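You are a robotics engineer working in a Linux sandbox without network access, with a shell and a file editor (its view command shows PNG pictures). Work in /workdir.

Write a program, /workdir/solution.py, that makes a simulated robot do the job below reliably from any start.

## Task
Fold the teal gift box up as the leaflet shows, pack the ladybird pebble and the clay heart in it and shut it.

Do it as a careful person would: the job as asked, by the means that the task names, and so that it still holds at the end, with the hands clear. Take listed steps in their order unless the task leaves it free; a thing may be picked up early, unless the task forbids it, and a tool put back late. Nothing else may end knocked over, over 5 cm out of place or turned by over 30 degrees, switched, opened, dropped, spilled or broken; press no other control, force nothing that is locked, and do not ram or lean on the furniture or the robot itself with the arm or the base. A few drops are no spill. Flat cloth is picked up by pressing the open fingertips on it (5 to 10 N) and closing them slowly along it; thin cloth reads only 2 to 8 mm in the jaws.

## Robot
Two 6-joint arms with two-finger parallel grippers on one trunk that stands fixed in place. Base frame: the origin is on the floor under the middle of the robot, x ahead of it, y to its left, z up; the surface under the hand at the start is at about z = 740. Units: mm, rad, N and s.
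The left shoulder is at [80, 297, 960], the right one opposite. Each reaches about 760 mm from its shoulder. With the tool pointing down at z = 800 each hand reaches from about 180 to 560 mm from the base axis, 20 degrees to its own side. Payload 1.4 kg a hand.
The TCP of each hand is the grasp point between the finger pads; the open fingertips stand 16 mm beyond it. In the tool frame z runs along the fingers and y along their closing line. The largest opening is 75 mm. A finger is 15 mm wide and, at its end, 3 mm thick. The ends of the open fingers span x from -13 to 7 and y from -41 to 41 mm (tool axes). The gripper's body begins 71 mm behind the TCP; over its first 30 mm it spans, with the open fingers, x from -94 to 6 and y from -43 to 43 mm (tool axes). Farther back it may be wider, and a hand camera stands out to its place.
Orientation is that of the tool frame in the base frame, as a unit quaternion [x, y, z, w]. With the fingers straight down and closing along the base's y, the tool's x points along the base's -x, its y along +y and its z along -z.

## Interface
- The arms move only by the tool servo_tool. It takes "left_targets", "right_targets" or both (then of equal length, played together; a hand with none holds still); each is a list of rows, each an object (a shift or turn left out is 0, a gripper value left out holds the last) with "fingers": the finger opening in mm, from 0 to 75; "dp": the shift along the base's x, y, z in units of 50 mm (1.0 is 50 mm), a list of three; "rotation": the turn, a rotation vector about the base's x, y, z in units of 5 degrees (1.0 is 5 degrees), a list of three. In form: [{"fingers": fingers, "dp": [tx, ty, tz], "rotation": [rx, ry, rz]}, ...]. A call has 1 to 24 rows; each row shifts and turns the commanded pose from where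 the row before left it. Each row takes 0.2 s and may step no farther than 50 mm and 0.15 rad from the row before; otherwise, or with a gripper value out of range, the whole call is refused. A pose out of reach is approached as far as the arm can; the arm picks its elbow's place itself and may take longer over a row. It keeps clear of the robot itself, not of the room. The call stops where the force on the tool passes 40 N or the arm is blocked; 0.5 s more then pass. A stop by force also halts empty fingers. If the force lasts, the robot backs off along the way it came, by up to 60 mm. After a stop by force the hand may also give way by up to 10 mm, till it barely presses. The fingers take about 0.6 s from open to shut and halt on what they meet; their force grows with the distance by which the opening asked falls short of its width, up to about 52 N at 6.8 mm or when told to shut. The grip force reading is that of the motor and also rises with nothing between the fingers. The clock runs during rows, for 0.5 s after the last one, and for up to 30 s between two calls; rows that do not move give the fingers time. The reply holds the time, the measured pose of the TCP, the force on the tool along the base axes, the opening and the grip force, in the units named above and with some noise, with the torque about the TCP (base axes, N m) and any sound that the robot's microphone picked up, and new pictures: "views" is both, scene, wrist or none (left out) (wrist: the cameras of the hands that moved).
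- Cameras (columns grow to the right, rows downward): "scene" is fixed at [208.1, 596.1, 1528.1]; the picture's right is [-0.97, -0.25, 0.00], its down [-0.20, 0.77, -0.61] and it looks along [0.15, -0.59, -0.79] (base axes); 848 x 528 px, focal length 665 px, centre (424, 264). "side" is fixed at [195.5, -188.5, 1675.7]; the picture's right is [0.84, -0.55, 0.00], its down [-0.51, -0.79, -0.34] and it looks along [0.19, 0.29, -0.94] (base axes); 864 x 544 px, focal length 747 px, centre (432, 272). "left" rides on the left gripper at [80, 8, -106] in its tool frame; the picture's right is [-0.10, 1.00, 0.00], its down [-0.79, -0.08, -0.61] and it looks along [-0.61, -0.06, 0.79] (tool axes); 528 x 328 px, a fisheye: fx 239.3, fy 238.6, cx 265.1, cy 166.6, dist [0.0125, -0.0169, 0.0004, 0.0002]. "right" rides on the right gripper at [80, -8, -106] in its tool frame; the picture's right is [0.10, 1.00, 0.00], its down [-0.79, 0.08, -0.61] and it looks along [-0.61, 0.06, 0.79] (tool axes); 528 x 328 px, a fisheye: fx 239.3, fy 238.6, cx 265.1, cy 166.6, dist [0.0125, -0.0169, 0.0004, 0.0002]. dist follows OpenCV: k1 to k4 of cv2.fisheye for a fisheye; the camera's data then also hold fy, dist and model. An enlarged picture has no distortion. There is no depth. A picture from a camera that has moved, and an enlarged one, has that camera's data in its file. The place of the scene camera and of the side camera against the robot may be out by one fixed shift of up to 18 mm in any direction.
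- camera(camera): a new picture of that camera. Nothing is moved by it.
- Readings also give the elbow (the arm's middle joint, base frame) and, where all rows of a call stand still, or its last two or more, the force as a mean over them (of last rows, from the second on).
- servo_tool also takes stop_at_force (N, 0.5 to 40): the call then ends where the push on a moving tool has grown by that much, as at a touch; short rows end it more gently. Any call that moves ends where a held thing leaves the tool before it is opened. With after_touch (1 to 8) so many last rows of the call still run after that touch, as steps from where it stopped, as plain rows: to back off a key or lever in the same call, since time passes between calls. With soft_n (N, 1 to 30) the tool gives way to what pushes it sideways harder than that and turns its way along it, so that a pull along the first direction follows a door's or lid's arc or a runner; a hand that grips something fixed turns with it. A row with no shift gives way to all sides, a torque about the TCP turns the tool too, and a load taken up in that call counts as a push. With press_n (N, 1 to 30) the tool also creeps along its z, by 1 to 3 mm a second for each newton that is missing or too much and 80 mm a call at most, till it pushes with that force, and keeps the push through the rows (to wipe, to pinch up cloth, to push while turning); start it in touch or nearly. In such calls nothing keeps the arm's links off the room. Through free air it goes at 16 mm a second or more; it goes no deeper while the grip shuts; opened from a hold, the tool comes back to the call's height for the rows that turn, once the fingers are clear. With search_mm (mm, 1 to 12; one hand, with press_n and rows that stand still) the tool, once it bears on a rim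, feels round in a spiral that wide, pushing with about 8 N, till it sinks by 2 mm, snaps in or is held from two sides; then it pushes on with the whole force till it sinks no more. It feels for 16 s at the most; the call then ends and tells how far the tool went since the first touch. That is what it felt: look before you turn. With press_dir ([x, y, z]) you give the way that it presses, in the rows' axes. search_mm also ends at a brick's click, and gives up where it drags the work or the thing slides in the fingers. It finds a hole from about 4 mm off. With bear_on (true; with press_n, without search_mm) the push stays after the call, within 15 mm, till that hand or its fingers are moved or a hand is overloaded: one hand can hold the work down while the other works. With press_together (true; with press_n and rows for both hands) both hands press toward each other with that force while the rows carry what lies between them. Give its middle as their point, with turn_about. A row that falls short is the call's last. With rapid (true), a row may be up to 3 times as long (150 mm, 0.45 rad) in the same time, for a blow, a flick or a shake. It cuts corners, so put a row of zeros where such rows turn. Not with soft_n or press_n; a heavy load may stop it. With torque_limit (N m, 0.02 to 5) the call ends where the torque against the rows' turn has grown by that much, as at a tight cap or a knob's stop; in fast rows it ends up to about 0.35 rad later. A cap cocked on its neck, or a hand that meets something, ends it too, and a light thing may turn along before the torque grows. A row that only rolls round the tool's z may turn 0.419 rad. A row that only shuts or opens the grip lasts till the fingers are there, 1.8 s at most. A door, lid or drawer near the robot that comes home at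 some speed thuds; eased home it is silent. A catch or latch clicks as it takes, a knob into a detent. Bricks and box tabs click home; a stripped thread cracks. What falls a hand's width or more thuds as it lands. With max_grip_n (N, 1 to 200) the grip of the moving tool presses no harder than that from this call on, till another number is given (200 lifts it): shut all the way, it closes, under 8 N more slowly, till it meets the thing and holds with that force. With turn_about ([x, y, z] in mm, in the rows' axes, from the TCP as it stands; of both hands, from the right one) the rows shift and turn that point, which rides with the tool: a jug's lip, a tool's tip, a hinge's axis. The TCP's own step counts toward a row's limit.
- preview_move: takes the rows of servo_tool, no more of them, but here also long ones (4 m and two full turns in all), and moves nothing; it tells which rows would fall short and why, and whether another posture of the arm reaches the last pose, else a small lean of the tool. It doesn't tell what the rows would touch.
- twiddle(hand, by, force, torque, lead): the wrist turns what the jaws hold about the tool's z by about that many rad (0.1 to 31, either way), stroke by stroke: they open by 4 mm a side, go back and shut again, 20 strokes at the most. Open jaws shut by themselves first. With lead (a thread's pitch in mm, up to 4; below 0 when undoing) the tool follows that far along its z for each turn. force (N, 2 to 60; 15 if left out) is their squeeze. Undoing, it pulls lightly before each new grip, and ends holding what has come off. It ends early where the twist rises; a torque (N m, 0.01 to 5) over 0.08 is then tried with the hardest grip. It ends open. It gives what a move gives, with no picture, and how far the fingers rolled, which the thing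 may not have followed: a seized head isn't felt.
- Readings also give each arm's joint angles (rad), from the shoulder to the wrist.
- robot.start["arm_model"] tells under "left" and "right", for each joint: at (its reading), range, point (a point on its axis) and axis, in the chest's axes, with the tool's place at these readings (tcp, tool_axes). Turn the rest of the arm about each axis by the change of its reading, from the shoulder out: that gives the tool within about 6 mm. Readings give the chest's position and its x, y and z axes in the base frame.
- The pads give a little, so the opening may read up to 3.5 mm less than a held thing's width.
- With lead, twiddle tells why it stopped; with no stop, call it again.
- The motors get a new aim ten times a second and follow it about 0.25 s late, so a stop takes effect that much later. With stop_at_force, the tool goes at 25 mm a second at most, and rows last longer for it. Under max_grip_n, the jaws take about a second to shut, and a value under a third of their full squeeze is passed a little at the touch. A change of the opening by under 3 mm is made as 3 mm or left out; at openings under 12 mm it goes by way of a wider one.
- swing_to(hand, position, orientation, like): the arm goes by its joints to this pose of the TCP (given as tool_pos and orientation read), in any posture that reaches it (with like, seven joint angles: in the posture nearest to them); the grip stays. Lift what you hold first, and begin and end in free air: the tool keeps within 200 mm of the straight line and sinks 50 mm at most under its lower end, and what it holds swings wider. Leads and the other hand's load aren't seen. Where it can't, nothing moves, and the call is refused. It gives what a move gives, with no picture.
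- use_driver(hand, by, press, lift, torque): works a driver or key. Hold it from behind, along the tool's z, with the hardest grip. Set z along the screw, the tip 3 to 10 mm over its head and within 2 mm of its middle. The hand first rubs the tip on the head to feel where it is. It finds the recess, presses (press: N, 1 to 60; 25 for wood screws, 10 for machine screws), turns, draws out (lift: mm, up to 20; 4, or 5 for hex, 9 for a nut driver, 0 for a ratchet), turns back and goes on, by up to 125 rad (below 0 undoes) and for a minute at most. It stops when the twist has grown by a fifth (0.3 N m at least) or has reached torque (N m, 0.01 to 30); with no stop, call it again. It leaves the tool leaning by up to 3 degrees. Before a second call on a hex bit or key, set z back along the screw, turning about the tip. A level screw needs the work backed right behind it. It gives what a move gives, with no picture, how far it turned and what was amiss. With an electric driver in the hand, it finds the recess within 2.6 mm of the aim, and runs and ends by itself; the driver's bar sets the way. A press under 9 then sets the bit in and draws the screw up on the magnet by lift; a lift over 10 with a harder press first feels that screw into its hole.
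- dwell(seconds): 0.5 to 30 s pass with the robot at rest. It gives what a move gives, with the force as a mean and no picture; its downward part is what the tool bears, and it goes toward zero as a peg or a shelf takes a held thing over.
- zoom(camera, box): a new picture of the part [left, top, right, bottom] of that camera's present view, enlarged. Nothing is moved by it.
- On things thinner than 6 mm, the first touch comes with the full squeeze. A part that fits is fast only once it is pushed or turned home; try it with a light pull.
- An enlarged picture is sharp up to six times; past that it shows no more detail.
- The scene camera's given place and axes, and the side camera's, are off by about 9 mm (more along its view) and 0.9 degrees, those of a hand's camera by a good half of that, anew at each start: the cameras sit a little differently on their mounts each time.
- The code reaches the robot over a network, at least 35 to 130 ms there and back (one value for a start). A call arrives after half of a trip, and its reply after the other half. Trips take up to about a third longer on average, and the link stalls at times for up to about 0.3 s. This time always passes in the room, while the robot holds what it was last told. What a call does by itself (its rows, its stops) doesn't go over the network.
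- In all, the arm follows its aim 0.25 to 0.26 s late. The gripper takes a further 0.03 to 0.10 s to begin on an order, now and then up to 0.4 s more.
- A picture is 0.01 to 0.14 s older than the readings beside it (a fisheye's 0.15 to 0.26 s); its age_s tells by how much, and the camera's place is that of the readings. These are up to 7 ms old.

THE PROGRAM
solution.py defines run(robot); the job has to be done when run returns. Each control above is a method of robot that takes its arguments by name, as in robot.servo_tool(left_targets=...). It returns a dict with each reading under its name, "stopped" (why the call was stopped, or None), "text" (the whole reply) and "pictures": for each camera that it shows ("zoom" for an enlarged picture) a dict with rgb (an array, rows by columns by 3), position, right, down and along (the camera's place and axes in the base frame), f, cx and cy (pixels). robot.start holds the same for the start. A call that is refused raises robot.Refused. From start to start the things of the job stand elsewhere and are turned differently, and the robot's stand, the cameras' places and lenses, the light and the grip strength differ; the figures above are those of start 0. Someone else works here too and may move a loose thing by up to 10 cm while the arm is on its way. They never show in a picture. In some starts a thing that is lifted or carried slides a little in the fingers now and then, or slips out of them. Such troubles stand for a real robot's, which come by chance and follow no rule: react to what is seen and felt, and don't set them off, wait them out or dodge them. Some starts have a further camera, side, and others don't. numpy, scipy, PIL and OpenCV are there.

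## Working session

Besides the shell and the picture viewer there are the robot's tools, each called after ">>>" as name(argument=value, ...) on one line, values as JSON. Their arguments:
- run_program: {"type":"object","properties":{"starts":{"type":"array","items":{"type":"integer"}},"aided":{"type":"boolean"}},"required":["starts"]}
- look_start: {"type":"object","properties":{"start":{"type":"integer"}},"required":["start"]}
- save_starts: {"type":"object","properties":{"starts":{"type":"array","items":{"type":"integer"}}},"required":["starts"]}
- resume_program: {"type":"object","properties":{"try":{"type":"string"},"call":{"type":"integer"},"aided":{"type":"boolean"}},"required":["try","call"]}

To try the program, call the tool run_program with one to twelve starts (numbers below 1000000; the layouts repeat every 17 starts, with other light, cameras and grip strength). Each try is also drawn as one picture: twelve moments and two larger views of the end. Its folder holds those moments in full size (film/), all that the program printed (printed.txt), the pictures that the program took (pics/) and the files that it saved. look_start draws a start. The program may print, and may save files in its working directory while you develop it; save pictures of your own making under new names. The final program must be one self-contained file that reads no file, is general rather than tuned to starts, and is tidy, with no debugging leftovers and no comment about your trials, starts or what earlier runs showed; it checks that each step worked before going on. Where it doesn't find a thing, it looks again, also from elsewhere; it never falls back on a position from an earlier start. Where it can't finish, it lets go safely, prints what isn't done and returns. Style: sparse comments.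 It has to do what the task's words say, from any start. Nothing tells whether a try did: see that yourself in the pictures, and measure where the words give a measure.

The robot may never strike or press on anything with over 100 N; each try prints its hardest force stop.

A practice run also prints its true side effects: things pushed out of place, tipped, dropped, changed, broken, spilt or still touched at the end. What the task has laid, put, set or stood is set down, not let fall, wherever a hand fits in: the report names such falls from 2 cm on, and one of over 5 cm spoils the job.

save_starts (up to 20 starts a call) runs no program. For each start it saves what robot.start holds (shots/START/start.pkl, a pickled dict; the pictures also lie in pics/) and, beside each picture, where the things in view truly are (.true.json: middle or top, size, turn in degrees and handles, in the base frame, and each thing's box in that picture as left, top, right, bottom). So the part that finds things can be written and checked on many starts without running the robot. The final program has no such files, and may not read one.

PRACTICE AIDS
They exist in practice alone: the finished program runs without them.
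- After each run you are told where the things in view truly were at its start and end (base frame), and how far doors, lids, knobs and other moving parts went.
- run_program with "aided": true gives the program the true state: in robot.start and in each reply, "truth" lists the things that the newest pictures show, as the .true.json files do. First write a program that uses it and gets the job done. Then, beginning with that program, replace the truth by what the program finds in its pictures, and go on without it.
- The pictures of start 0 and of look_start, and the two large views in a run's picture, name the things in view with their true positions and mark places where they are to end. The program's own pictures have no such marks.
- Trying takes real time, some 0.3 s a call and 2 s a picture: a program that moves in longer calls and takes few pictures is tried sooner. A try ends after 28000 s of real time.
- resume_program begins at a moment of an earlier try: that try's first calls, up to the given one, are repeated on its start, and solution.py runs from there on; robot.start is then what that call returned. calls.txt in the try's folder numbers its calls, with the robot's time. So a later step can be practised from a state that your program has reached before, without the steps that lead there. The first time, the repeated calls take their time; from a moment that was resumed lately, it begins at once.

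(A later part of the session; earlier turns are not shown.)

```bash
cd /workdir && cat src/a_arm.py src/b_box.py
```

```text
import re
from contextlib import suppress
from functools import cache, cached_property
from itertools import product

import cv2
import numpy as np
from scipy import ndimage as ndi
from scipy.optimize import least_squares
from scipy.spatial import KDTree
from scipy.spatial.transform import Rotation

NAME = {-1: "left", 1: "right"}
TABLE = 740.0
TIP = np.array([1.0, 0.0, 16.0])
STIFFNESS = np.array([80.0, 80.0, 80.0, 10.0, 10.0, 10.0])
FRICTION = np.radians([0.2, 0.36, 0.44, 0.36, 0.24, 0.28])
BACKLASH = np.radians([0.12, 0.04, 0, 0, 0.04, 0.05])
SAG = np.radians([0, 0.05, 0.02, 0.45, 0.5, 0])
WEIGHTS = np.triu(np.ones((6, 6))) * np.array([0, 1.47, 0.98, 0.47, 0.4, 0.6]) * 9.81e-3

# Balls (x, y, z, radius) that cover a finger, the rest of the hand and a carried thing, from the fingertips.
FINGER = np.array([(0, 0, -5, 5), (-6, 0, -17, 9), (-3, 0, -33, 9), (-23, 0, -33, 10), (-9, 3, -55, 15), (-36, 3, -55, 16), (-12, 9, -76, 19), (-48, 8, -76, 21)])
PALM = np.array([(x, y, -102, 21) for x in (-13, -45, -77) for y in (-27, 0, 27)] + [(-45, 0, -138, 35), (-45, 0, -178, 40), (22, 0, -115, 12), (48, 0, -122, 14), (88, 0, -132, 32)])
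CARGO = np.array([(0, 0, -5, 22)])

inv, norm = np.linalg.inv, np.linalg.norm


class Trouble(Exception):
    pass


def cos(deg):
    return np.cos(np.radians(deg))


def sin(deg):
    return np.sin(np.radians(deg))


def rot(v):
    return cv2.Rodrigues(np.asarray(v, float))[0]


def rotvec(R):
    return Rotation.from_matrix(R).as_rotvec()


def unit(v):
    v = np.asarray(v, float)
    return v / (norm(v, axis=-1, keepdims=True) + 1e-12)


def wrap(deg):
    return (deg + 180) % 360 - 180


def steps(a, b, size):
    return np.linspace(a, b, int(np.ceil(abs(b - a) / size)) + 1)


def frame(p=(0, 0, 0), R=np.eye(3)):
    T = np.eye(4)
    T[:3, :3], T[:3, 3] = R, p
    return T


def twist(x):
    return frame(x[:3], rot(x[3:6]))


def on_table(x, y, yaw):
    return frame([x, y, TABLE], rot([0, 0, np.radians(yaw)]))


def turn_about(point, axis, deg):
    R = rot(np.radians(deg) * np.asarray(axis))
    return frame(point - R @ point, R)


def apply(T, P):
    return np.asarray(P, float) @ T[:3, :3].T + T[:3, 3]


def blend(A, B, s):
    return frame(A[:3, 3] + s * (B - A)[:3, 3], rot(s * rotvec(B[:3, :3] @ A[:3, :3].T)) @ A[:3, :3])


def tool(point, wrist, camera, side=1):
    """Fingertips at point, with the wrist and the camera that way from them; side -1 mirrors all in x."""
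    mirror = np.array([side, 1.0, 1.0])
    z, x = -unit(wrist * mirror), camera * mirror
    x = unit(x - z * (z @ x))
    return frame(point * mirror, np.c_[x, np.cross(z, x), z])


def shifted(T, *by):
    return frame(by) @ T


def backed(T, by):
    return T @ frame([0, 0, -by])


def camera_pose(picture):
    return frame(picture["position"], rot(rotvec(np.c_[picture["right"], picture["down"], picture["along"]])))


class Arm:
    """Kinematics of one arm, as its motors read it and as it truly stands."""

    KEEP = [0, 1, 3, 4, 5, 6]

    def __init__(self, name, start):
        model, chest = start["arm_model"][name], np.array(start["chest position"])
        self.name = name
        self.at, self.range, point, axis = (np.array(model[k])[self.KEEP] for k in ("at", "range", "point", "axis"))
        self.point, self.axis = point + chest, unit(axis)
        self.tcp = frame(model["tcp"] + chest, rot(rotvec(np.array(model["tool_axes"]).T)))
        self.errors = np.zeros(18)  # joint offsets, arm's foot, camera's mount
        self.read(start)
        self.settle()
        self.mount = inv(self.reading) @ camera_pose(start["pictures"][name])

    def read(self, reply):
        get = lambda key: np.array(reply[f"{self.name}_{key}"])
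        self.reading = frame(get("tool_pos"), Rotation.from_quat(get("orientation")).as_matrix())
        self.q = self.solve(self.reading, get("joint angles")[self.KEEP], self.nominal)[0]
        self.opening = float(get("opening"))

    def settle(self):
        self.command, self.aim_q, self.load, self.lead = self.reading, self.q, np.zeros(6), np.zeros(6)

    def nominal(self, q):
        R, t = np.eye(3), np.zeros(3)
        points, axes = np.empty((6, 3)), np.empty((6, 3))
        for j, (p, a) in enumerate(zip(self.point, self.axis)):
            points[j], axes[j] = R @ p + t, R @ a
            R = R @ rot(a * (q[j] - self.at[j]))
            t = points[j] - R @ p
        return frame(t, R) @ self.tcp, points, axes

    def true(self, q):
        T, points, axes = self.nominal(q)
        centres = np.array([points[0], points[1:3].mean(0), points[2:4].mean(0), *points[4:], apply(T, [-44, 0, -95])])
        lever = WEIGHTS @ centres - WEIGHTS.sum(1)[:, None] * points
        torque = axes[:, 1] * lever[:, 0] - axes[:, 0] * lever[:, 1]
        T, points, axes = self.nominal(q + self.errors[:6] + SAG * torque)
        foot = frame(self.point[0]) @ twist(self.errors[6:12]) @ frame(-self.point[0])
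        return foot @ T @ frame(TIP), apply(foot, points), axes @ foot[:3, :3].T

    def camera(self, q):
        return self.true(q)[0] @ frame(-TIP) @ self.mount @ twist(self.errors[12:])

    def solve(self, goal, q, model):
        for _ in range(30):
            T, points, axes = model(q)
            miss = np.r_[goal[:3, 3] - T[:3, 3], 200 * rotvec(goal[:3, :3] @ T[:3, :3].T)]
            if norm(miss) < 0.03:
                break
            J = np.c_[np.cross(axes, T[:3, 3] - points), 200 * axes]
            step = np.linalg.solve(J @ J.T + (20 + miss @ miss / 4) * np.eye(6), J @ miss)
            q = np.clip(q + step * min(1, 0.5 / np.abs(step).max()), *self.range.T)
        return q, norm(miss)

    def posture(self, goal, barely=False):
        """Joint angles for goal, or None if the arm can't take it with room to spare, or not even barely."""
        out = apply(goal, [-45, 0, -182]) - self.point[0]
        q, miss = self.solve(goal, np.array([-np.arctan2(out[1], out[0]), 0.8, 1.5, 0.8, 1.57, 0]), self.true)
        spare = min(*(q - self.range[:, 0]), *(self.range[:, 1] - q))
        bulk = apply(goal, [[88, 0, -132], [-45, 0, -110], [-45, 0, -182]])
        near_trunk = (bulk[:, 0] < [203, 240, 230]) & (bulk[:, 2] < 950)
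        cramped = near_trunk.any() or norm((bulk[0] - self.point[0])[:2]) < 120
        reaches = miss < 12 if barely else miss < 1 and spare > 0.08
        return q if reaches and q[2] > 0.55 and not cramped else None

    def balls(self, q, opening, carrying=False):
        T, points, axes = self.true(q)
        finger = FINGER + (0, opening / 2, 0, 0)
        hand = np.r_[finger, finger * (1, -1, 1, 1), PALM, CARGO[:carrying]]
        links = [apply(T, [-45, 0, -182]) + 68 * axes[4], *np.linspace(points[3], points[2], 5)]
        return np.c_[np.r_[apply(T, hand[:, :3]), links], np.r_[hand[:, 3], [40] * 6]]

    @property
    def pose(self):
        return self.true(self.q)[0]

    @property
    def aim(self):
        return self.true(self.aim_q)[0]

    @property
    def torque(self):
        T, points, axes = self.true(self.aim_q)
        return np.c_[np.cross(axes, T[:3, 3] - points), axes] @ self.load / 1000

    @property
    def links(self):
        return self.q - BACKLASH * self.lead / FRICTION - 1.35 * SAG * self.torque

    def target(self, goal, load):
        """The command that brings the tips to goal and has the soft joints push there with load."""
        q = self.solve(goal, self.aim_q, self.true)[0]
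        self.lead = np.clip(self.lead + 1.6 * (q - self.aim_q), -FRICTION, FRICTION)
        self.aim_q, self.load = q, load
        return self.nominal(np.clip(q + self.lead + self.torque * (1 / STIFFNESS + SAG), *self.range.T))[0]

    def rows(self, pairs):
        self.trail = [self.command]
        for target, opening in pairs:
            old, new = self.command, self.command if target is None else target
            shift, turn = (new - old)[:3, 3], rotvec(new[:3, :3] @ old[:3, :3].T)
            part = 1 / max(1, norm(shift) / 49, norm(turn) / 0.148)
            self.command = blend(old, new, part)
            self.trail.append(self.command)
            row = {"dp": (part * shift / 50).tolist(), "rotation": (part * np.degrees(turn) / 5).tolist()}
            yield row if opening is None else dict(row, fingers=float(opening))

    def fall_short(self, row, by):
        """Unlike a stop, a row that falls short leaves the command where it had got to."""
        old, new = self.trail[row - 1:row + 1]
        self.settle()
        self.command = blend(new, old, min(1, by / (0.1 + norm((new - old)[:3, 3]))))


CARD = 3.0
PIVOT = np.array([0.0, 37, 0])  # the flat blank needs least room to turn about this point
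CORNER = [(47.5 + 20 * cos(a), 241 + 20 * sin(a)) for a in (0, 30, 60, 90)]

# The flat blank, x along its length and y toward the lid. name: parent, hinge point, way out from it, outline.
MIDDLE = {
    "base": (None, (0, 0), (0, 1), [(83, -49), (83, 49)]),
    "front": ("base", (0, -49), (0, -1), [(80, -110), (80, -49)]),
    "back": ("base", (0, 49), (0, 1), [(80, 49), (80, 110)]),
    "lid": ("back", (0, 110), (0, 1), [(72.3, 110), (72.3, 204.3)]),
    "tuck": ("lid", (0, 204.3), (0, 1), [(67.5, 204.3), *CORNER]),
}
PAIRED = {
    "front ear": ("front", (80, 0), (1, 0), [(80, -108.3), (100, -106.5), (125, -91.5), (125, -52.5), (80, -52.5)]),
    "back ear": ("back", (80, 0), (1, 0), [(80, 52.5), (125, 52.5), (125, 91.5), (100, 106.5), (80, 108.3)]),
    "wing": ("lid", (72.3, 0), (1, 0), [(72.3, 112.5), (92, 119.5), (101, 126), (113, 138), (124.3, 153), (124.3, 181), (72.3, 199.6)]),
    "outer": ("base", (83, 0), (1, 0), [(83, -50.6), (144.2, -50.6), (144.2, 50.6), (83, 50.6)]),
    "top": ("outer", (144.2, 0), (1, 0), [(144.2, -46.5), (151, -46.3), (151, 46.3), (144.2, 46.5)]),
    "inner": ("top", (151, 0), (1, 0), [(151, -46.3), (210.7, -43.8), (210.7, 43.8), (151, 46.3)]),
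}


class Panel:
    def __init__(self, parent, hinge, out, outline):
        self.parent, self.outline = parent, np.array(outline, float)
        self.hinge, self.out = np.array([*hinge, CARD / 2]), np.array([*out, 0.0])
        self.axis = np.cross(self.out, [0, 0, 1])
        self.normals = unit(np.roll(self.outline, -1, 0) - self.outline)[:, ::-1] * (1, -1)

    def finish(self, children):
        """Sets up the solid's bounding planes, which of them are teal, and points along its edges."""
        middles = (self.outline + np.roll(self.outline, -1, 0)) / 2
        creases = np.any([np.abs((middles - p.hinge[:2]) @ p.out[:2]) < 0.1 for p in (self, *children)], 0)
        sides = np.c_[self.normals, np.zeros(len(middles)), -np.sum(self.normals * middles, 1)]
        self.planes, self.teal = np.r_[sides, [(0, 0, 1, -CARD), (0, 0, -1, 0)]], np.r_[creases, True, True]
        self.corners = np.c_[self.outline, np.full(len(middles), CARD / 2)]
        self.middle = self.corners.mean(0)
        self.radius = norm(self.corners - self.middle, axis=1).max() + 1
        edges = zip(self.outline, np.roll(self.outline, -1, 0) - self.outline, self.normals)
        self.rim = np.array([(*a + s * unit(d), z, *n, 0) for a, d, n in edges for s in np.arange(2, norm(d) - 1, 4) for z in (0, CARD)])
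        grid = np.array(list(product(range(-200, 201, 16), range(-104, 261, 16), [CARD / 2])))
        self.dots = grid[self.beyond(grid) < 0]

    def beyond(self, P):
        return (P[..., :2] @ self.normals.T - np.sum(self.normals * self.outline, 1)).max(-1)

    def distance(self, P):
        return np.hypot(np.maximum(self.beyond(P), 0), P[..., 2] - CARD / 2)


def make_panels():
    panels = {name: Panel(*spec[:3], spec[3] + [(-x, y) for x, y in spec[3][::-1]]) for name, spec in MIDDLE.items()}
    for side in NAME:
        for name, (parent, hinge, _, outline) in PAIRED.items():
            parent = (parent, side) if parent in PAIRED else parent
            panels[name, side] = Panel(parent, (side * hinge[0], 0), (side, 0), [(side * x, y) for x, y in outline[::side]])
    for name, panel in panels.items():
        panel.finish([child for child in panels.values() if child.parent == name])
        panel.hinges = [name, *panels[panel.parent].hinges] if panel.parent else []
    return panels


PANELS = make_panels()
HINGES = list(PANELS)[1:]


def folded(angles, place=None):
    """For each panel, the transform from the flat blank to its folded place."""
    frames = {"base": np.eye(4) if place is None else on_table(*place)}
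    for name in HINGES:
        panel = PANELS[name]
        frames[name] = frames[panel.parent] @ turn_about(panel.hinge, panel.axis, angles.get(name, 0))
    return frames


def dots(angles, place=None):
    return np.concatenate([apply(T, PANELS[name].dots) for name, T in folded(angles, place).items()])


def corners(angles, place):
    return np.concatenate([apply(T, PANELS[name].corners) for name, T in folded(angles, place).items()])


def turned(place, yaw):
    return np.r_[apply(on_table(*place), PIVOT)[:2] - apply(on_table(0, 0, yaw), PIVOT)[:2], yaw]


def flap(side, *angles):
    return dict(zip([("outer", side), ("top", side), ("inner", side)], angles))
```

```bash
cd /workdir && cat src/c_view.py src/c_world.py
```

```text
THETA = np.linspace(0, 1.4, 1400)


class View:
    """A picture, the pose of its camera, and the balls of the robot that may hide things in it."""

    def __init__(self, picture, pose, balls, gain=1):
        self.pose, self.hits = pose, {}
        self.centre, self.focal = np.array([picture["cx"], picture["cy"]]), np.array([picture["f"], picture.get("fy", picture["f"])])
        self.radii = THETA * (1 + THETA[:, None] ** (2, 4, 6, 8) @ picture["dist"]) if picture.get("model") == "fisheye" else np.tan(THETA)
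        self.rgb = cv2.GaussianBlur(picture["rgb"].astype(np.float32), (0, 0), 0.7)
        self.size = np.array(self.rgb.shape[1::-1])
        self.clear = self.sight(balls)
        self.develop(gain)

    def develop(self, gain):
        self.rgb *= gain
        self.tint = self.rgb @ np.float32([-1, 0.5, 0.5])
        self.purity = self.tint / (self.rgb @ np.float32([1, 0.5, 0.5]) + 10)
        self.teal = np.clip((self.purity - 0.17) / 0.16, 0, 1)

    def project(self, P):
        d = apply(inv(self.pose), P)
        r = np.hypot(d[..., 0], d[..., 1]) + 1e-9
        return d[..., :2] * (np.interp(np.arctan2(r, d[..., 2]), THETA, self.radii) / r)[..., None] * self.focal + self.centre

    def rays(self, pixels):
        d = (pixels - self.centre) / self.focal
        theta = np.interp(norm(d, axis=-1, keepdims=True), self.radii, THETA)
        return np.concatenate([unit(d) * np.sin(theta), np.cos(theta)], -1) @ self.pose[:3, :3].T

    def ground(self, pixels, height):
        rays, origin = self.rays(pixels), self.pose[:3, 3]
        return origin[:2] + rays[..., :2] * (TABLE + height - origin[2]) / np.minimum(rays[..., 2:], -0.01)

    def sight(self, balls):
        """How far each pixel sees before it meets the robot."""
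        pixels = np.stack(np.meshgrid(*(np.arange(1.5, n, 4) for n in self.size)), -1)
        rays = self.rays(pixels)
        depth = 2000.0 * (rays @ self.pose[:3, 2] > 0.52)
        for *centre, radius in balls:
            to = centre - self.pose[:3, 3]
            depth = np.where(rays @ to > np.sqrt(abs(to @ to - (radius + 3) ** 2)), np.minimum(depth, norm(to) - radius), depth)
        return cv2.resize(depth.astype(np.float32), self.size, interpolation=cv2.INTER_NEAREST)

    def shows(self, P):
        return sample(self.clear, self.project(P), 0) > norm(P - self.pose[:3, 3], axis=-1)

    def meet(self, rays, name, T):
        """Which rays meet this panel, how far off, and whether on a teal face rather than a cut edge."""
        panel, origin = PANELS[name], self.pose[:, 3]
        to = apply(T, panel.middle) - origin[:3]
        near = np.flatnonzero(rays @ to > np.sqrt(max(to @ to - panel.radius ** 2, 0)))
        planes = panel.planes @ inv(T)
        speed = planes[:, :3] @ rays[near].T + 1e-12
        t = -(planes @ origin)[:, None] / speed
        enter = np.where(speed < 0, t, -1)
        depth = enter.max(0)
        hit = (depth > 0) & (depth < np.where(speed > 0, t, np.inf).min(0))
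        return near[hit], depth[hit], panel.teal[enter[:, hit].argmax(0)]

    @cached_property
    def grid(self):
        pixels = np.random.default_rng(0).uniform(0, self.size - 1, (16000, 2))
        pixels = pixels[sample(self.clear, pixels, 0) > 500]
        return self.rays(pixels), sample(self.teal, pixels)

    def misfit(self, frames):
        """Falls with each teal pixel that the model covers and rises with each other one."""
        rays, teal = self.grid
        for name, T in frames.items():
            if name not in self.hits or (self.hits[name][0] != T).any():
                self.hits[name] = T, self.meet(rays, name, T)
        return np.sum(1 - 2 * teal[nearest(len(rays), [hit for _, hit in self.hits.values()])[1]])

    def edges(self, frames):
        """Points where the model shows a border of teal: places, panel numbers, pixels and outward normals."""
        P = np.concatenate([apply(T, PANELS[name].rim[:, :3]) for name, T in frames.items()])
        along = np.concatenate([np.cross(PANELS[name].rim[:, 3:], (0, 0, np.sign(T[:3, 2] @ (self.pose - T)[:3, 3]))) @ T[:3, :3].T for name, T in frames.items()])
        owners = np.repeat(np.arange(len(PANELS)), [len(panel.rim) for panel in PANELS.values()])
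        pixels = self.project(P)
        normals = unit(self.project(P + along) - pixels)[:, ::-1] * (1, -1)
        keep = self.shows(P)
        for inside in (True, False):
            rays = self.rays(pixels[keep] + (-1.5 if inside else 1.5) * normals[keep])
            depth, teal = nearest(len(rays), [self.meet(rays, *item) for item in frames.items()])
            behind = depth - norm(P[keep] - self.pose[:3, 3], axis=1)
            keep[keep] = (teal == inside) & (behind > -6) & ((behind < 6) | (not inside))
        return P[keep], owners[keep], pixels[keep], normals[keep]

    def border(self, pixels, normals, reach):
        """How far along each normal the teal really ends; NaN where it doesn't."""
        s = np.arange(-reach - 3, reach + 3.1, 0.5)
        lines = pixels[:, None] + s[:, None] * normals[:, None]
        tint, purity = sample(self.tint, lines), sample(self.purity, lines)
        drop = tint[:, 3:-7] - tint[:, 7:-3]
        before, peak, after = drop[:, :-2], drop[:, 1:-1], drop[:, 2:]
        inner, outer = purity[:, :-12], np.minimum(purity[:, 9:-3], purity[:, 12:])
        score = (peak >= before) * (peak > after) * (inner > 0.22) * np.clip(peak / (tint[:, :-12].clip(0) + 8) - 0.12, 0, 0.2) * np.clip(inner - outer - 0.1, 0, 0.2)
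        pick = np.arange(len(pixels)), (score / (1 + (s[6:-6] / reach) ** 2)).argmax(1)
        offsets = s[6:-6][pick[1]] + 0.25 * (before - after)[pick] / np.minimum((before + after - 2 * peak)[pick], -1e-6)
        within = (np.abs(lines[:, 6:-6][pick] - self.size / 2) < self.size / 2 - 5).all(1)
        return np.where((score[pick] > 0) & within, offsets, np.nan)


def sample(image, pixels, order=1):
    return ndi.map_coordinates(image, [pixels[..., 1], pixels[..., 0]], order=order)


def nearest(count, hits):
    depth, teal = np.full(count, np.inf), np.zeros(count, bool)
    for index, far, face in hits:
        closer = far < depth[index]
        depth[index[closer]], teal[index[closer]] = far[closer], face[closer]
    return depth, teal


def search(views, angles, place, spread, count=1):
    """The places within spread of place where the model covers most teal and least else."""
    P, scores = dots(angles)[::3], 0
    yaws = steps(-spread[2], spread[2], min(7, spread[2] / 3))
    shifts = np.array(list(product(*(steps(-s, s, min(20, s / 5)) for s in spread[:2]), [0])))
    for view in views:
        cover = cv2.GaussianBlur((2 * view.teal - 1) * (view.clear > 500), (0, 0), 2)
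        scores += np.array([sample(cover, view.project(apply(on_table(*place + (0, 0, yaw)), P) + shifts[:, None]), 0).mean(1) for yaw in yaws])
    return [place + shifts[k] + (0, 0, yaws[i]) for i, k in zip(*np.unravel_index(np.argsort(-scores, None)[:count], scores.shape))]


def descend(views, place, angles, moved, doubt):
    """Changes the place and the moved hinges one at a time till the model's teal best covers that in the views."""
    def cost(change):
        frames = folded({**angles, **{name: angles[name] + by for name, by in zip(moved, change[3:])}}, place + change[:3])
        return sum(view.misfit(frames) for view in views) + 0.4 * np.abs(change).sum()

    change = np.zeros(3 + len(moved))
    for shifts, swings in (((-8, -4, 0, 4, 8), range(-24, 25, 4)), ((-4, -2, 0, 2, 4), range(-8, 9, 2)), ((-1, 0, 1), (-2, 0, 2))):
        for k, way in enumerate(np.eye(len(change))):
            change = min((change + way * by / (1 + (k == 2)) for by in (shifts if k < 3 else swings)), key=cost)
    return cost(change) + doubt, place + change[:3], {**angles, **{name: angles[name] + by for name, by in zip(moved, change[3:])}}


CARRIED = np.array([[hinge in panel.hinges for hinge in HINGES] for panel in PANELS.values()])


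class Fit:
    """Pulls the model's edges onto the borders of teal by changing its place, its hinges and the cameras' poses."""

    def __init__(self, views, place, angles, spread, play, reaches):
        spread = np.r_[spread, np.repeat(play, 3)] + 1e-6
        x, poses = np.zeros(len(spread)), [view.pose for view in views]
        self.place, self.angles = place, angles
        for reach in reaches:
            frames = folded(self.angles, self.place)
            J, offsets, self.owners = map(np.concatenate, zip(*(self.rows(view, k, len(views), frames, reach) for k, view in enumerate(views))))
            self.matched, found = np.abs(offsets) < 1.5, np.isfinite(offsets)
            J, wanted = J[found], offsets[found] + J[found] @ x
            for scale in (1, 0.5, 0.3, 0.25):
                weights = 0.3 / (1 + ((J @ x - wanted) / (scale * reach)) ** 2) ** 2 / max(1, reach / 3) ** 2
                self.information = (J.T * weights) @ J + np.diag(spread ** -2)
                x = np.linalg.solve(self.information, (J.T * weights) @ wanted)
            self.place, self.angles = place + x[:3], {name: angles[name] + change for name, change in zip(HINGES, x[3:])}
            for view, pose, change in zip(views, poses, x[3 + len(HINGES):].reshape(-1, 6)):
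                view.pose, view.hits = pose @ twist(change), {}
        self.share = self.matched.sum() / (len(self.matched) + 1)

    @staticmethod
    def rows(view, k, count, frames, reach):
        P, owners, pixels, normals = view.edges(frames)
        gain = np.stack([np.sum((view.project(P + 0.1 * e) - pixels) * normals, 1) * 10 for e in np.eye(3)], 1)
        turning = lambda T, point, axis: np.radians(np.cross(P - apply(T, point), gain) @ (T[:3, :3] @ axis))
        hinges = np.stack([turning(frames[name], PANELS[name].hinge, PANELS[name].axis) for name in HINGES], 1) * CARRIED[owners]
        cameras, R = np.zeros((len(P), 6 * count)), view.pose[:3, :3]
        cameras[:, 6 * k:6 * k + 6] = -np.c_[gain @ R, np.cross(P - view.pose[:3, 3], gain) @ R]
        return np.c_[gain[:, :2], turning(frames["base"], (0, 0, 0), (0, 0, 1)), hinges, cameras], view.border(pixels, normals, reach), owners


def arc(x, y, rx, ry, first, last):
    return [(x + rx * cos(a), y + ry * sin(a)) for a in steps(first, last, 20)]


class Item:
    """A thing to be packed: its colour, its outline at several heights, and its grips (x, y, turn of the jaws)."""

    def __init__(self, name, hues, saturation, outline, layers, grips):
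        self.name, self.hues, self.saturation, self.grips = name, hues, saturation, grips
        self.layers = np.array([[(scale * x, scale * y, z) for x, y in outline] for z, scale in layers])
        self.convex, self.place = cv2.isContourConvex(np.float32(outline)), None

    def colour(self, rgb):
        hue, saturation, value = cv2.split(cv2.cvtColor(rgb / 255, cv2.COLOR_RGB2HSV))
        return ((hue - self.hues[0]) % 360 < self.hues[1] - self.hues[0]) & (saturation > self.saturation) & (value > 0.14)

    def sightings(self, view):
        """For each patch of this colour: how well the shape fits it, and at which place."""
        def stamp(outlines):
            image = np.zeros((200, 200), np.uint8)
            for outline in outlines:
                cv2.fillPoly(image, [np.int32((view.ground(outline, 11) - centre + 100) * 8)], 1, shift=3)
            moments = cv2.moments(image)
            return image, np.array([moments["m10"], moments["m01"]]) / max(moments["m00"], 1)

        mask = self.colour(cv2.resize(view.rgb, None, fx=2, fy=2))
        for contour in cv2.findContours(np.uint8(mask), cv2.RETR_EXTERNAL, cv2.CHAIN_APPROX_NONE)[0]:
            outline = (cv2.convexHull(contour) if self.convex else contour)[:, 0] / 2 - 0.25
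            patch = view.ground(outline, 11)
            if view.rays(outline)[:, 2].max() > -0.2 or not 500 < cv2.contourArea(np.float32(patch)) < 5000:
                continue
            centre, fits = patch.mean(0), []
            seen, middle = stamp([outline])
            for yaw in range(0, 360, 6):
                model, offset = stamp(view.project(apply(on_table(*centre, yaw), self.layers)))
                model = np.roll(model, np.round(middle - offset).astype(int), (1, 0))
                fits.append((np.count_nonzero(model & seen) / np.count_nonzero(model | seen), *centre + middle - offset, yaw))
            yield max(fits)


def make_items():
    pebble = Item("ladybird pebble", (347, 372), 0.42, arc(0, 0, 23.5, 18.5, 0, 340), [(11 + 11 * sin(a), cos(a)) for a in range(-60, 61, 20)],
                  [(0, 0, turn) for turn in (0, 20, -20, 90)])
    heart = Item("clay heart", (300, 347), 0.19, [(0, -20), *arc(11, 7, 13, 13, -49, 148), *arc(-11, 7, 13, 13, 32, 229)],
                 [(z, 1) for z in steps(0, 17, 4)], [(-5, 3, 41), (5, 3, -41)])
    return {-1: pebble, 1: heart}


class Table:
    """A map of the bare table round the blank."""

    GRID = np.stack(np.meshgrid(np.arange(80, 900, 5), np.arange(-600, 600, 5), [TABLE], indexing="ij"), -1)[:, :, 0]

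    def __init__(self, views, place):
        apart = np.min([panel.beyond(apply(inv(on_table(*place)), self.GRID)) for panel in PANELS.values()], 0)
        shades = [np.full(self.GRID.shape, np.nan)]
        for view in views:
            rgb = cv2.remap(view.rgb, np.float32(view.project(self.GRID)), None, cv2.INTER_LINEAR) + 5
            seen = view.shows(self.GRID) & (unit(view.pose[:3, 3] - self.GRID)[..., 2] > 0.35)
            beside = seen & (apart > 8) & (apart < 60)
            if beside.sum() > 60:
                shades.append(np.where(seen[..., None], rgb / np.percentile(rgb[beside], 65, axis=0), np.nan))
        shades, count = np.log(shades), np.isfinite(shades).sum(0)
        red, green, blue = np.moveaxis(np.take_along_axis(np.sort(shades, 0), count[None] // 2, 0)[0], 2, 0)
        tinted = ((2 * green - red - blue > 0.17) | (red - blue > 0.14 + 0.15 * np.abs(green))) & (apart > 10)
        x, y, middle = self.GRID[:, 0, 0], self.GRID[0, :, 1], apply(on_table(*place), PIVOT)
        rows = ((green > 0.25) | tinted)[:, np.abs(y - middle[1]) < 280].mean(1) > 0.4
        self.near_edge = x[rows & (x < middle[0] - 60)].max(initial=150)
        tints = (np.maximum(red - blue, 0.7 * (2 * green - red - blue)) > 0.08) & (apart > 10)
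        columns = tints[np.abs(x - self.near_edge - 220) < 160].mean(0) > 0.6
        across = np.minimum(y - y[columns & (y < middle[1])].max(initial=-560), y[columns & (y > middle[1])].min(initial=560) - y)

        drawn = ((shades @ (-1, 0.5, 0.5) > 0.4).sum(0) > 0.2 * count[..., 0]) & (apart > 25)
        stand = self.leaflet(np.nan_to_num(red).clip(0, 0.25), ndi.uniform_filter(1.0 * drawn, 9), middle[0] + 100)
        behind, along, _ = np.moveaxis(apply(inv(stand), self.GRID), 2, 0)
        self.margins = np.minimum(np.maximum(-behind, np.minimum(np.abs(along) - 220, 40 - behind)), across)
        self.balls = np.array([(*apply(stand, (s * sin(30) + 26, t, s * cos(30) - 15)), 38) for s, t in product(steps(20, 270, 42), steps(-195, 195, 40))])
        self.shade = np.exp(np.dstack([red, green, blue]))

    def lookup(self, image, P, outside=0):
        return ndi.map_coordinates(image, np.moveaxis((np.atleast_2d(P)[..., :2] - self.GRID[0, 0, :2]) / 5, -1, 0), order=1, cval=outside)

    def leaflet(self, white, drawn, nearest):
        """The pose of the leaflet's foot: a straight white border with teal drawings behind it."""
        feet = np.array([on_table(*place) for place in product(steps(nearest, 880, 6), range(-250, 251, 10), range(-30, 31, 3))])

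        def mean(image, behind, along=steps(-210, 210, 20)):
            return self.lookup(image, feet[:, None, :, 3] + behind * feet[:, None, :, 0] + np.c_[along] * feet[:, None, :, 1]).mean(1)

        border = mean(white, 8) - mean(white, -8) - 0.1 * mean(white, 4, [-250, -235, 235, 250])
        scores = border * np.minimum(mean(drawn, 60) + 0.1, 0.4)
        return feet[scores.argmax()] if scores.max() > 0.01 else on_table(900, 0, 0)

    def margin(self, P):
        """How far these points lie from whatever bounds the bare table at its back and sides."""
        return self.lookup(self.margins, P, -100)
```

```bash
cd /workdir && cat src/d_hands.py src/d_sight.py
```

```text
class Hands:
    """Moves the fingertips through poses given in the frame of the box."""

    def __init__(self, robot):
        self.robot = robot
        self.arms = {side: Arm(name, robot.start) for side, name in NAME.items()}
        self.place = np.zeros(3)
        self.angles = dict.fromkeys(HINGES, 0.0)
        self.latching, self.latched = None, set()
        self.holder, self.bearing, self.adrift = 1, None, set()

    @property
    def box(self):
        return on_table(*self.place)

    def call(self, name, **arguments):
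        reply = getattr(self.robot, name)(**arguments)
        for arm in self.arms.values():
            arm.read(reply)
        if "click" in reply["text"]:
            self.latched.add(self.latching)
        return reply

    def aim(self, side):
        return inv(self.box) @ self.arms[side].aim

    def pose(self, side):
        return inv(self.box) @ self.arms[side].pose

    def play(self, targets, carrying=False, **options):
        """targets: per side, equally many pairs of command and opening."""
        done = 0
        if self.bearing in targets:
            self.bearing = None
        while done < (count := max(map(len, targets.values()))):
            rows = {NAME[side] + "_targets": list(self.arms[side].rows(pairs[done:done + 24])) for side, pairs in targets.items()}
            reply = self.call("servo_tool", **rows, **options)
            slip = re.search(r"row (\d+).*left the tool", reply["text"])
            short = re.search(r"out of reach.*?row (\d+)(?:.*short by ([\d.]+))?", reply["text"])
            done += int(slip[1]) if slip else 24
            if reply["stopped"] or short:
                self.adrift = set(NAME)
            if reply["stopped"] and (carrying or not slip):
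                for arm in self.arms.values():
                    arm.settle()
                self.bearing = None
                raise Trouble(f"a move was cut short ({reply['stopped']})")
            if short and not slip:
                for side in targets:
                    self.arms[side].fall_short(int(short[1]), float(short[2] or 50))
                raise Trouble("a move was out of reach")
            for side, arm in self.arms.items():
                if slip and side != self.bearing:
                    pairs = targets.get(side, [(arm.command, None)] * count)
                    targets[side], arm.command = pairs[:done] + pairs[done - 1:done] * 2 + pairs[done - 1:], arm.reading

    def move(self, paths, step=25, **options):
        """paths: per side, poses or (pose, load) or (pose, load, opening); the hands keep in step."""
        targets = {side: [] for side in paths}
        for k in range(max(map(len, paths.values()))):
            legs, count = [], 1
            for side, path in paths.items():
                point, arm = path[min(k, len(path) - 1)], self.arms[side]
                T, load, *opening = point if isinstance(point, tuple) else (point, (0, 0, 0))
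                A, B = arm.aim, self.box @ T
                F, G = arm.load, (np.r_[load, 0, 0, 0][:6].reshape(2, 3) @ self.box[:3, :3].T).ravel()
                turn = norm(rotvec(B[:3, :3] @ A[:3, :3].T))
                count = max(count, norm((B - A)[:3, 3]) / step, turn / 0.12 + norm((G - F)[:3]) / 5)
                legs.append((side, A, B, F, G, opening[0] if opening else None))
            for side, A, B, F, G, opening in legs:
                targets[side] += [(self.arms[side].target(blend(A, B, s), F + s * (G - F)), opening) for s in steps(0, 1, 1 / count)[1:]]
        self.play(targets, **options)

    def go(self, side, *path, **options):
        self.move({side: path}, **options)

    def follow(self, side, path):
        """Plays a path piece by piece, leading the command by as much as the hand trails; tells how far off it ends."""
        lead = np.zeros(3)
        for k in range(0, len(path), 3):
            piece = path[k:k + 3]
            self.go(side, *[(shifted(T, *lead), *rest) for T, *rest in piece], step=12)
            miss = (piece[-1][0] - self.pose(side))[:3, 3]
            self.note("follow", piece[-1][0][:3, 3], "miss", miss, "lead", lead)
            lead = np.clip(lead + 0.6 * miss, -20, 20)
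        return norm(miss)

    def room(self, side, postures, opening=0, carrying=False, alone=False):
        """How far the arm stays from everything, for each posture and each of its balls."""
        balls = np.array([self.arms[side].balls(q, opening, carrying) for q in postures])
        P, other = balls[..., :3], self.arms[-side]
        things = self.obstacles if alone else np.r_[self.obstacles, other.balls(other.aim_q, other.opening) + (0, 0, 0, 8)]
        frames = folded(self.angles)
        gaps = [panel.distance(apply(inv(self.box @ frames[name]), P)) for name, panel in PANELS.items()]
        gaps += [P[..., 2] - TABLE, np.maximum(P[..., 0] - 170, P[..., 2] - 900)]
        gaps += [(norm(P[:, :, None] - things[:, :3], axis=-1) - things[:, 3]).min(-1)]
        return np.min(gaps, 0) - balls[..., 3]

    def route(self, side, goal, opening, carrying):
        """The shortest clear chain of postures to goal, by way of up to two others."""
        arm = self.arms[side]
        ends = [arm.aim_q, arm.posture(goal, barely=True)]
        if ends[1] is None:
            raise Trouble(f"the {arm.name} arm can't reach {np.round(goal[:3, 3])}")
        first, last = self.room(side, ends, opening, carrying)
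        span = lambda a, b: norm((a - b) * (400, 400, 350, 250, 200, 110), axis=-1)

        @cache
        def lack(i, k):
            qs = nodes[i] + np.outer(steps(0, 1, 18 / (1 + span(nodes[i], nodes[k]))), nodes[k] - nodes[i])
            need = np.minimum(first - 8 + 0.08 * span(qs, ends[0])[:, None], last - 8 + 0.08 * span(qs, ends[1])[:, None])
            return max(0, (np.minimum(need, 18) - self.room(side, qs, opening, carrying)).max())

        nodes, near = list(ends), ([], [])
        if not lack(0, 1):
            return ends
        for T, group in zip((arm.aim, goal), near):
            for back, out, up in product((0, 70), (0, 70, 170), (0, 50, 120, 200)):
                q = arm.posture(shifted(T, -back, -side * out, up))
                if q is not None:
                    group.append(len(nodes))
                    nodes.append(q)
        chains = sorted(((0, i, k, 1) for i, k in product(*near)), key=lambda c: sum(span(nodes[i], nodes[k]) for i, k in zip(c, c[1:])))
        for slack in (0, 6, 12, 20):
            for chain in chains:
                if all(lack(chain[i], chain[i + 1]) <= slack for i in (0, 2, 1)):
                    return [nodes[i] for i in chain]
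        raise Trouble(f"the {arm.name} arm has no clear way")

    def swing(self, side, goal, opening=None, carrying=False):
        """A free move, evenly in all joints. The fingers close only at its end, so that they catch nothing."""
        arm, targets = self.arms[side], []
        chain = self.route(side, self.box @ goal, max(arm.opening, opening or 0), carrying)
        for start, end in zip(chain, chain[1:]):
            A, B = arm.true(start)[0], arm.true(end)[0]
            count = 1 + 1.1 * max(norm((B - A)[:3, 3]) / 34, norm(rotvec(B[:3, :3] @ A[:3, :3].T)) / 0.12, np.abs(end - start).max() / 0.12)
            targets += [arm.target(arm.true(start + s * (end - start))[0], np.zeros(6)) for s in [*steps(0, 1, 1 / count)[1:], 1]]
        late = len(targets) - 3 if (opening or 0) < arm.opening else 0
        self.play({side: [(T, opening if k >= late else None) for k, T in enumerate(targets)]}, carrying)

    def press(self, side, T, force):
        """Builds up a downward push by degrees, and only as long as something bears it."""
        for part in steps(0, force, 2.5):
            self.go(side, (T, (0, 0, -part)))
            self.show("press", side)
            if self.pose(side)[2, 3] < T[2, 3] - 10:
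                raise Trouble(f"the {NAME[side]} hand lost its hold")

    def bear(self, side, force):
        """Has the robot itself keep up this hand's push, whatever stops the other hand."""
        self.call("servo_tool", **{NAME[side] + "_targets": [{}] * 3}, press_n=force, press_dir=[0, 0, -1], bear_on=True)
        self.bearing = side
        self.adrift.add(side)

    def resync(self, side):
        """Stops and bearing shift the robot's commanded pose; this sets it back to the known one."""
        arm = self.arms[side]
        turn = Rotation.from_matrix(arm.command[:3, :3]).as_quat()
        with suppress(self.robot.Refused):
            self.call("swing_to", hand=arm.name, position=arm.command[:3, 3].tolist(), orientation=turn.tolist(), like=np.insert(arm.q, 2, 0).tolist())
            self.adrift.remove(side)

    def grip(self, side, opening, force=200):
        self.play({side: [(None, opening)] * 4}, max_grip_n=force)

    def wait(self, seconds):
        self.call("dwell", seconds=seconds)


STATION = np.array([400.0, 0.0, -90.0])
FRONTWARD, OUTWARD, UP = np.array([(0.0, -1, 0), (1, 0, 0), (0, 0, 1)])
LOOKOUTS = [
    ((150, -30, 200), UP, OUTWARD), ((70, 70, 90), UP, OUTWARD), ((50, -70, 80), (0, 0.2, 1), OUTWARD),
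    ((60, 0, 110), (0.5, -0.1, 1), OUTWARD), ((50, 0, 90), (0.2, -0.6, 1), OUTWARD), ((150, -40, 80), (0, -0.1, 1), FRONTWARD),
    ((80, 0, 90), (1, 0, 1), FRONTWARD), ((70, 0, 90), (1, -0.1, 1), (-1, -0.2, 0)), ((60, 20, 90), (0.6, -0.7, 1), (-0.8, -1, 0)),
    ((60, 0, 100), (0, -0.6, 1), FRONTWARD), ((100, -40, 90), (-0.4, -0.15, 1), FRONTWARD), ((230, 40, 170), (0.1, -0.1, 1), (-1, -0.6, 0)),
    ((290, -100, 220), UP, FRONTWARD),
]
GREY = np.array([0.97, 1, 0.985])
FAR = (130, 130, 42)
ARM_SPREAD = np.repeat([0.01, 0.03, 5, 0.012, 5, 0.007], 3)


class Eyes(Hands):
    """Calibrates the arms on the flat blank and keeps track of things with the hands' cameras."""

    def __init__(self, robot):
        super().__init__(robot)
        self.place, self.items, self.table = STATION, make_items(), None
        self.gains = dict.fromkeys(NAME, 1)
        self.lenses = {side: View(robot.start["pictures"][name], np.eye(4), []) for side, name in NAME.items()}

    @property
    def obstacles(self):
        balls = [(*item.place[:2], TABLE, 27) for item in self.items.values() if item.place is not None]
        return np.array([(0, 0, 0, 1), *balls, *(self.table.balls if self.table else ())])

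    def view(self, side, subject=None):
        """A hand's picture, enlarged on the points of subject if they take up only a part of it."""
        arm, lens, picture = self.arms[side], self.lenses[side], None
        if subject is not None:
            pixels = np.clip(lens.project(apply(inv(arm.camera(arm.links)), subject)), 0, lens.size)
            half = max(np.ptp(pixels, axis=0).max() / 2 + 14, 70)
            if half < 150:
                middle = np.clip((pixels.min(0) + pixels.max(0)) / 2, half, lens.size - half)
                picture = self.robot.zoom(camera=arm.name, box=[int(p) for p in (*middle - half, *middle + half)])["pictures"]["zoom"]
        picture = picture or self.robot.camera(camera=arm.name)["pictures"][arm.name]
        pose = arm.camera(arm.links) @ inv(arm.reading @ arm.mount) @ camera_pose(picture)
        balls = np.concatenate([a.balls(a.q, a.opening) for a in self.arms.values()])
        return View(picture, pose, balls[norm(balls[:, :3] - pose[:3, 3], axis=1) > 70], self.gains[side])

    def visit(self, side, lookout, opening=None):
        self.swing(side, inv(self.box) @ on_table(*STATION) @ tool(*lookout, side), opening)

    def look_around(self):
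        shots = []
        for side in NAME:
            self.visit(side, LOOKOUTS[-1], 75)
        for side, lookout in product(NAME, LOOKOUTS):
            self.visit(side, lookout)
            self.wait(0.5)
            shots.append((self.arms[side], self.arms[side].links, self.view(side)))
        return shots

    def balance(self, side, views):
        """Takes out a camera's colour cast, going by the pale surfaces round the blank."""
        rgb = np.reshape([view.rgb[::4, ::4] for view in views], (-1, 3))
        pale = rgb[rgb.min(1) > 0.6 * rgb.max(1) + 15]
        gain = GREY / np.median(pale / pale[:, 1:2], 0)
        self.gains[side] *= gain
        for view in views:
            view.develop(gain)

    def calibrate(self, shots):
        """Finds the blank and the arms' errors together; tells which share of the pictures agree with the result."""
        self.place = search([shots[k + len(LOOKOUTS) * i][2] for k in (0, 3) for i in (0, 1)], self.angles, STATION, (220, 260, 180))[0]
        rigid = np.zeros(3 + len(HINGES))
        for rough in (True, False):
            sights = []
            for arm, q, view in shots:
                place = search([view], self.angles, self.place, (45, 45, 8))[0] if rough else self.place
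                fit = Fit([view], place, self.angles, rigid, (15, 0.07), (16, 12, 8, 5, 3) if rough else (8, 4, 2))
                if fit.share > 0.6 and fit.matched.sum() > 60:
                    spread = inv(fit.information[-6:, -6:]) + np.diag(np.repeat([0.4, 0.002], 3) ** 2)
                    sights.append((arm, q, inv(view.pose) @ on_table(*place), inv(np.linalg.cholesky(spread))))

            def misses(x):
                self.arms[-1].errors, self.arms[1].errors = x[3:].reshape(2, -1) * ARM_SPREAD
                gaps = [(weights, seen @ inv(on_table(*x[:3])) @ arm.camera(q)) for arm, q, seen, weights in sights]
                r = np.concatenate([weights @ np.r_[D[:3, 3], rotvec(D[:3, :3])] for weights, D in gaps] + [[]])
                return np.r_[r / (1 + r ** 2 / 6) ** 0.3, x[3:]]

            best = least_squares(misses, np.r_[self.place, self.arms[-1].errors / ARM_SPREAD, self.arms[1].errors / ARM_SPREAD], ftol=1e-4, max_nfev=25)
            agreeing = np.sum(norm(misses(best.x)[:6 * len(sights)].reshape(-1, 6), axis=1) < 6)
            self.place = np.r_[best.x[:2], wrap(best.x[2] + 90) - 90]
            for arm, q, view in shots:
                view.pose = arm.camera(q)
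            self.note("cal", len(sights), agreeing, best.fun[:6 * len(sights)].std().round(2), best.nfev, self.place)
        return agreeing / len(shots)

    def survey(self):
        shots = self.look_around()
        for side in NAME:
            self.balance(side, [view for arm, _, view in shots if arm is self.arms[side]])
        if self.calibrate(shots) > 0.8:
            views = [view for *_, view in shots]
            self.table = Table(views, self.place)
            for item in self.items.values():
                self.spot(item, views)

    def track(self, views, places, guesses):
        moved = [name for name in HINGES if any(name in guess for guess in guesses)]
        found = [descend(views, place, {**self.angles, **guess}, moved, 15 * rank) for place in places for rank, guess in enumerate(guesses)]
        _, place, angles = min(found, key=lambda state: state[0])
        spread = [5, 5, 2] + [6 if name in moved else 0.3 + 1.5 * (angles[name] > 3) for name in HINGES]
        return Fit(views, place, angles, spread, [(1.5, 0.007) if arm.load.any() else (0.7, 0.003) for arm in self.arms.values()], (8, 5, 3))

    def look(self, *guesses, spread=None):
        """Measures the box anew. guesses: hinge angles that may hold by now, likeliest first; spread: how far it may have slid."""
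        guesses = guesses or [{}]
        shown = ["base", "front", "back"] + [name for name, panel in PANELS.items() if any(hinge in guesses[0] for hinge in panel.hinges)]
        subject = np.concatenate([apply(folded({**self.angles, **guess}, self.place)[name], PANELS[name].corners) for guess, name in product(guesses, shown)])
        for spread, elsewhere in ((spread, False), (FAR, False), (FAR, True)):
            for side, arm in self.arms.items():
                if elsewhere and not arm.load.any():
                    self.visit(side, ((190, -30, 200), UP, OUTWARD))
            self.wait(0.5)
            views = [self.view(side, None if spread else subject) for side in NAME]
            fit = self.track(views, search(views, {**self.angles, **guesses[0]}, self.place, spread, 3) if spread else [self.place], guesses)
            if fit.share > 0.5:
                self.place, self.angles = fit.place, fit.angles
                return
        raise Trouble("the box isn't to be made out")

    def spot(self, item, views):
        sightings = [(fit - 0.1 * (self.table.margin(place)[0] < -15), *place) for view in views for fit, *place in item.sightings(view)]
        fit, *place = max(sightings, default=[0])
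        if fit > 0.8:
            item.place = np.array(place)
        return fit > 0.8

    def roomy(self, side, poses, opening):
        """Whether the arm can take all these poses with its hand and links clear of things."""
        postures = [self.arms[side].posture(T) for T in poses]
        return all(q is not None for q in postures) and self.room(side, postures, opening)[:, 2 * len(FINGER):].min() > 8

    def peer(self, item):
        """Looks down on where the item was last seen."""
        for _ in range(3):
            x, y, _ = item.place
            near = -1 if y > 0 else 1
            for lean, side, turn in product((0, 15, 30, 40), (near, -near), (180, 135, 90, 45)):
                toward = unit((self.arms[side].point[0] - (x, y, 0)) * (1, 1, 0))
                T = tool((x, y, TABLE), cos(lean) * UP + sin(lean) * toward, (cos(turn), -side * sin(turn), 0)) @ frame([-20, 0, -130])
                if self.roomy(side, [T], 0) and self.arms[side].posture(T)[2] > 0.78:
                    break
            else:
                return False
            self.swing(side, inv(self.box) @ T)
            self.wait(0.5)
            if not self.spot(item, [self.view(side)]):
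                return False
            if norm(item.place[:2] - (x, y)) < 50:
                return self.spot(item, [self.view(side, apply(on_table(*item.place), item.layers[0]))])

    def find(self, item):
        if item.place is not None and self.peer(item):
            return
        views = []
        for side in NAME:
            self.visit(side, LOOKOUTS[-1], 75)
        for side, lookout in product(NAME, LOOKOUTS[:2] + LOOKOUTS[-2:]):
            with suppress(Trouble):
                self.visit(side, (np.maximum(lookout[0], (170, -100, 130)), *lookout[1:]))
                self.wait(0.5)
                views.append(self.view(side))
        if not (self.spot(item, views) and self.peer(item)):
            raise Trouble(f"the {item.name} isn't to be seen")
```

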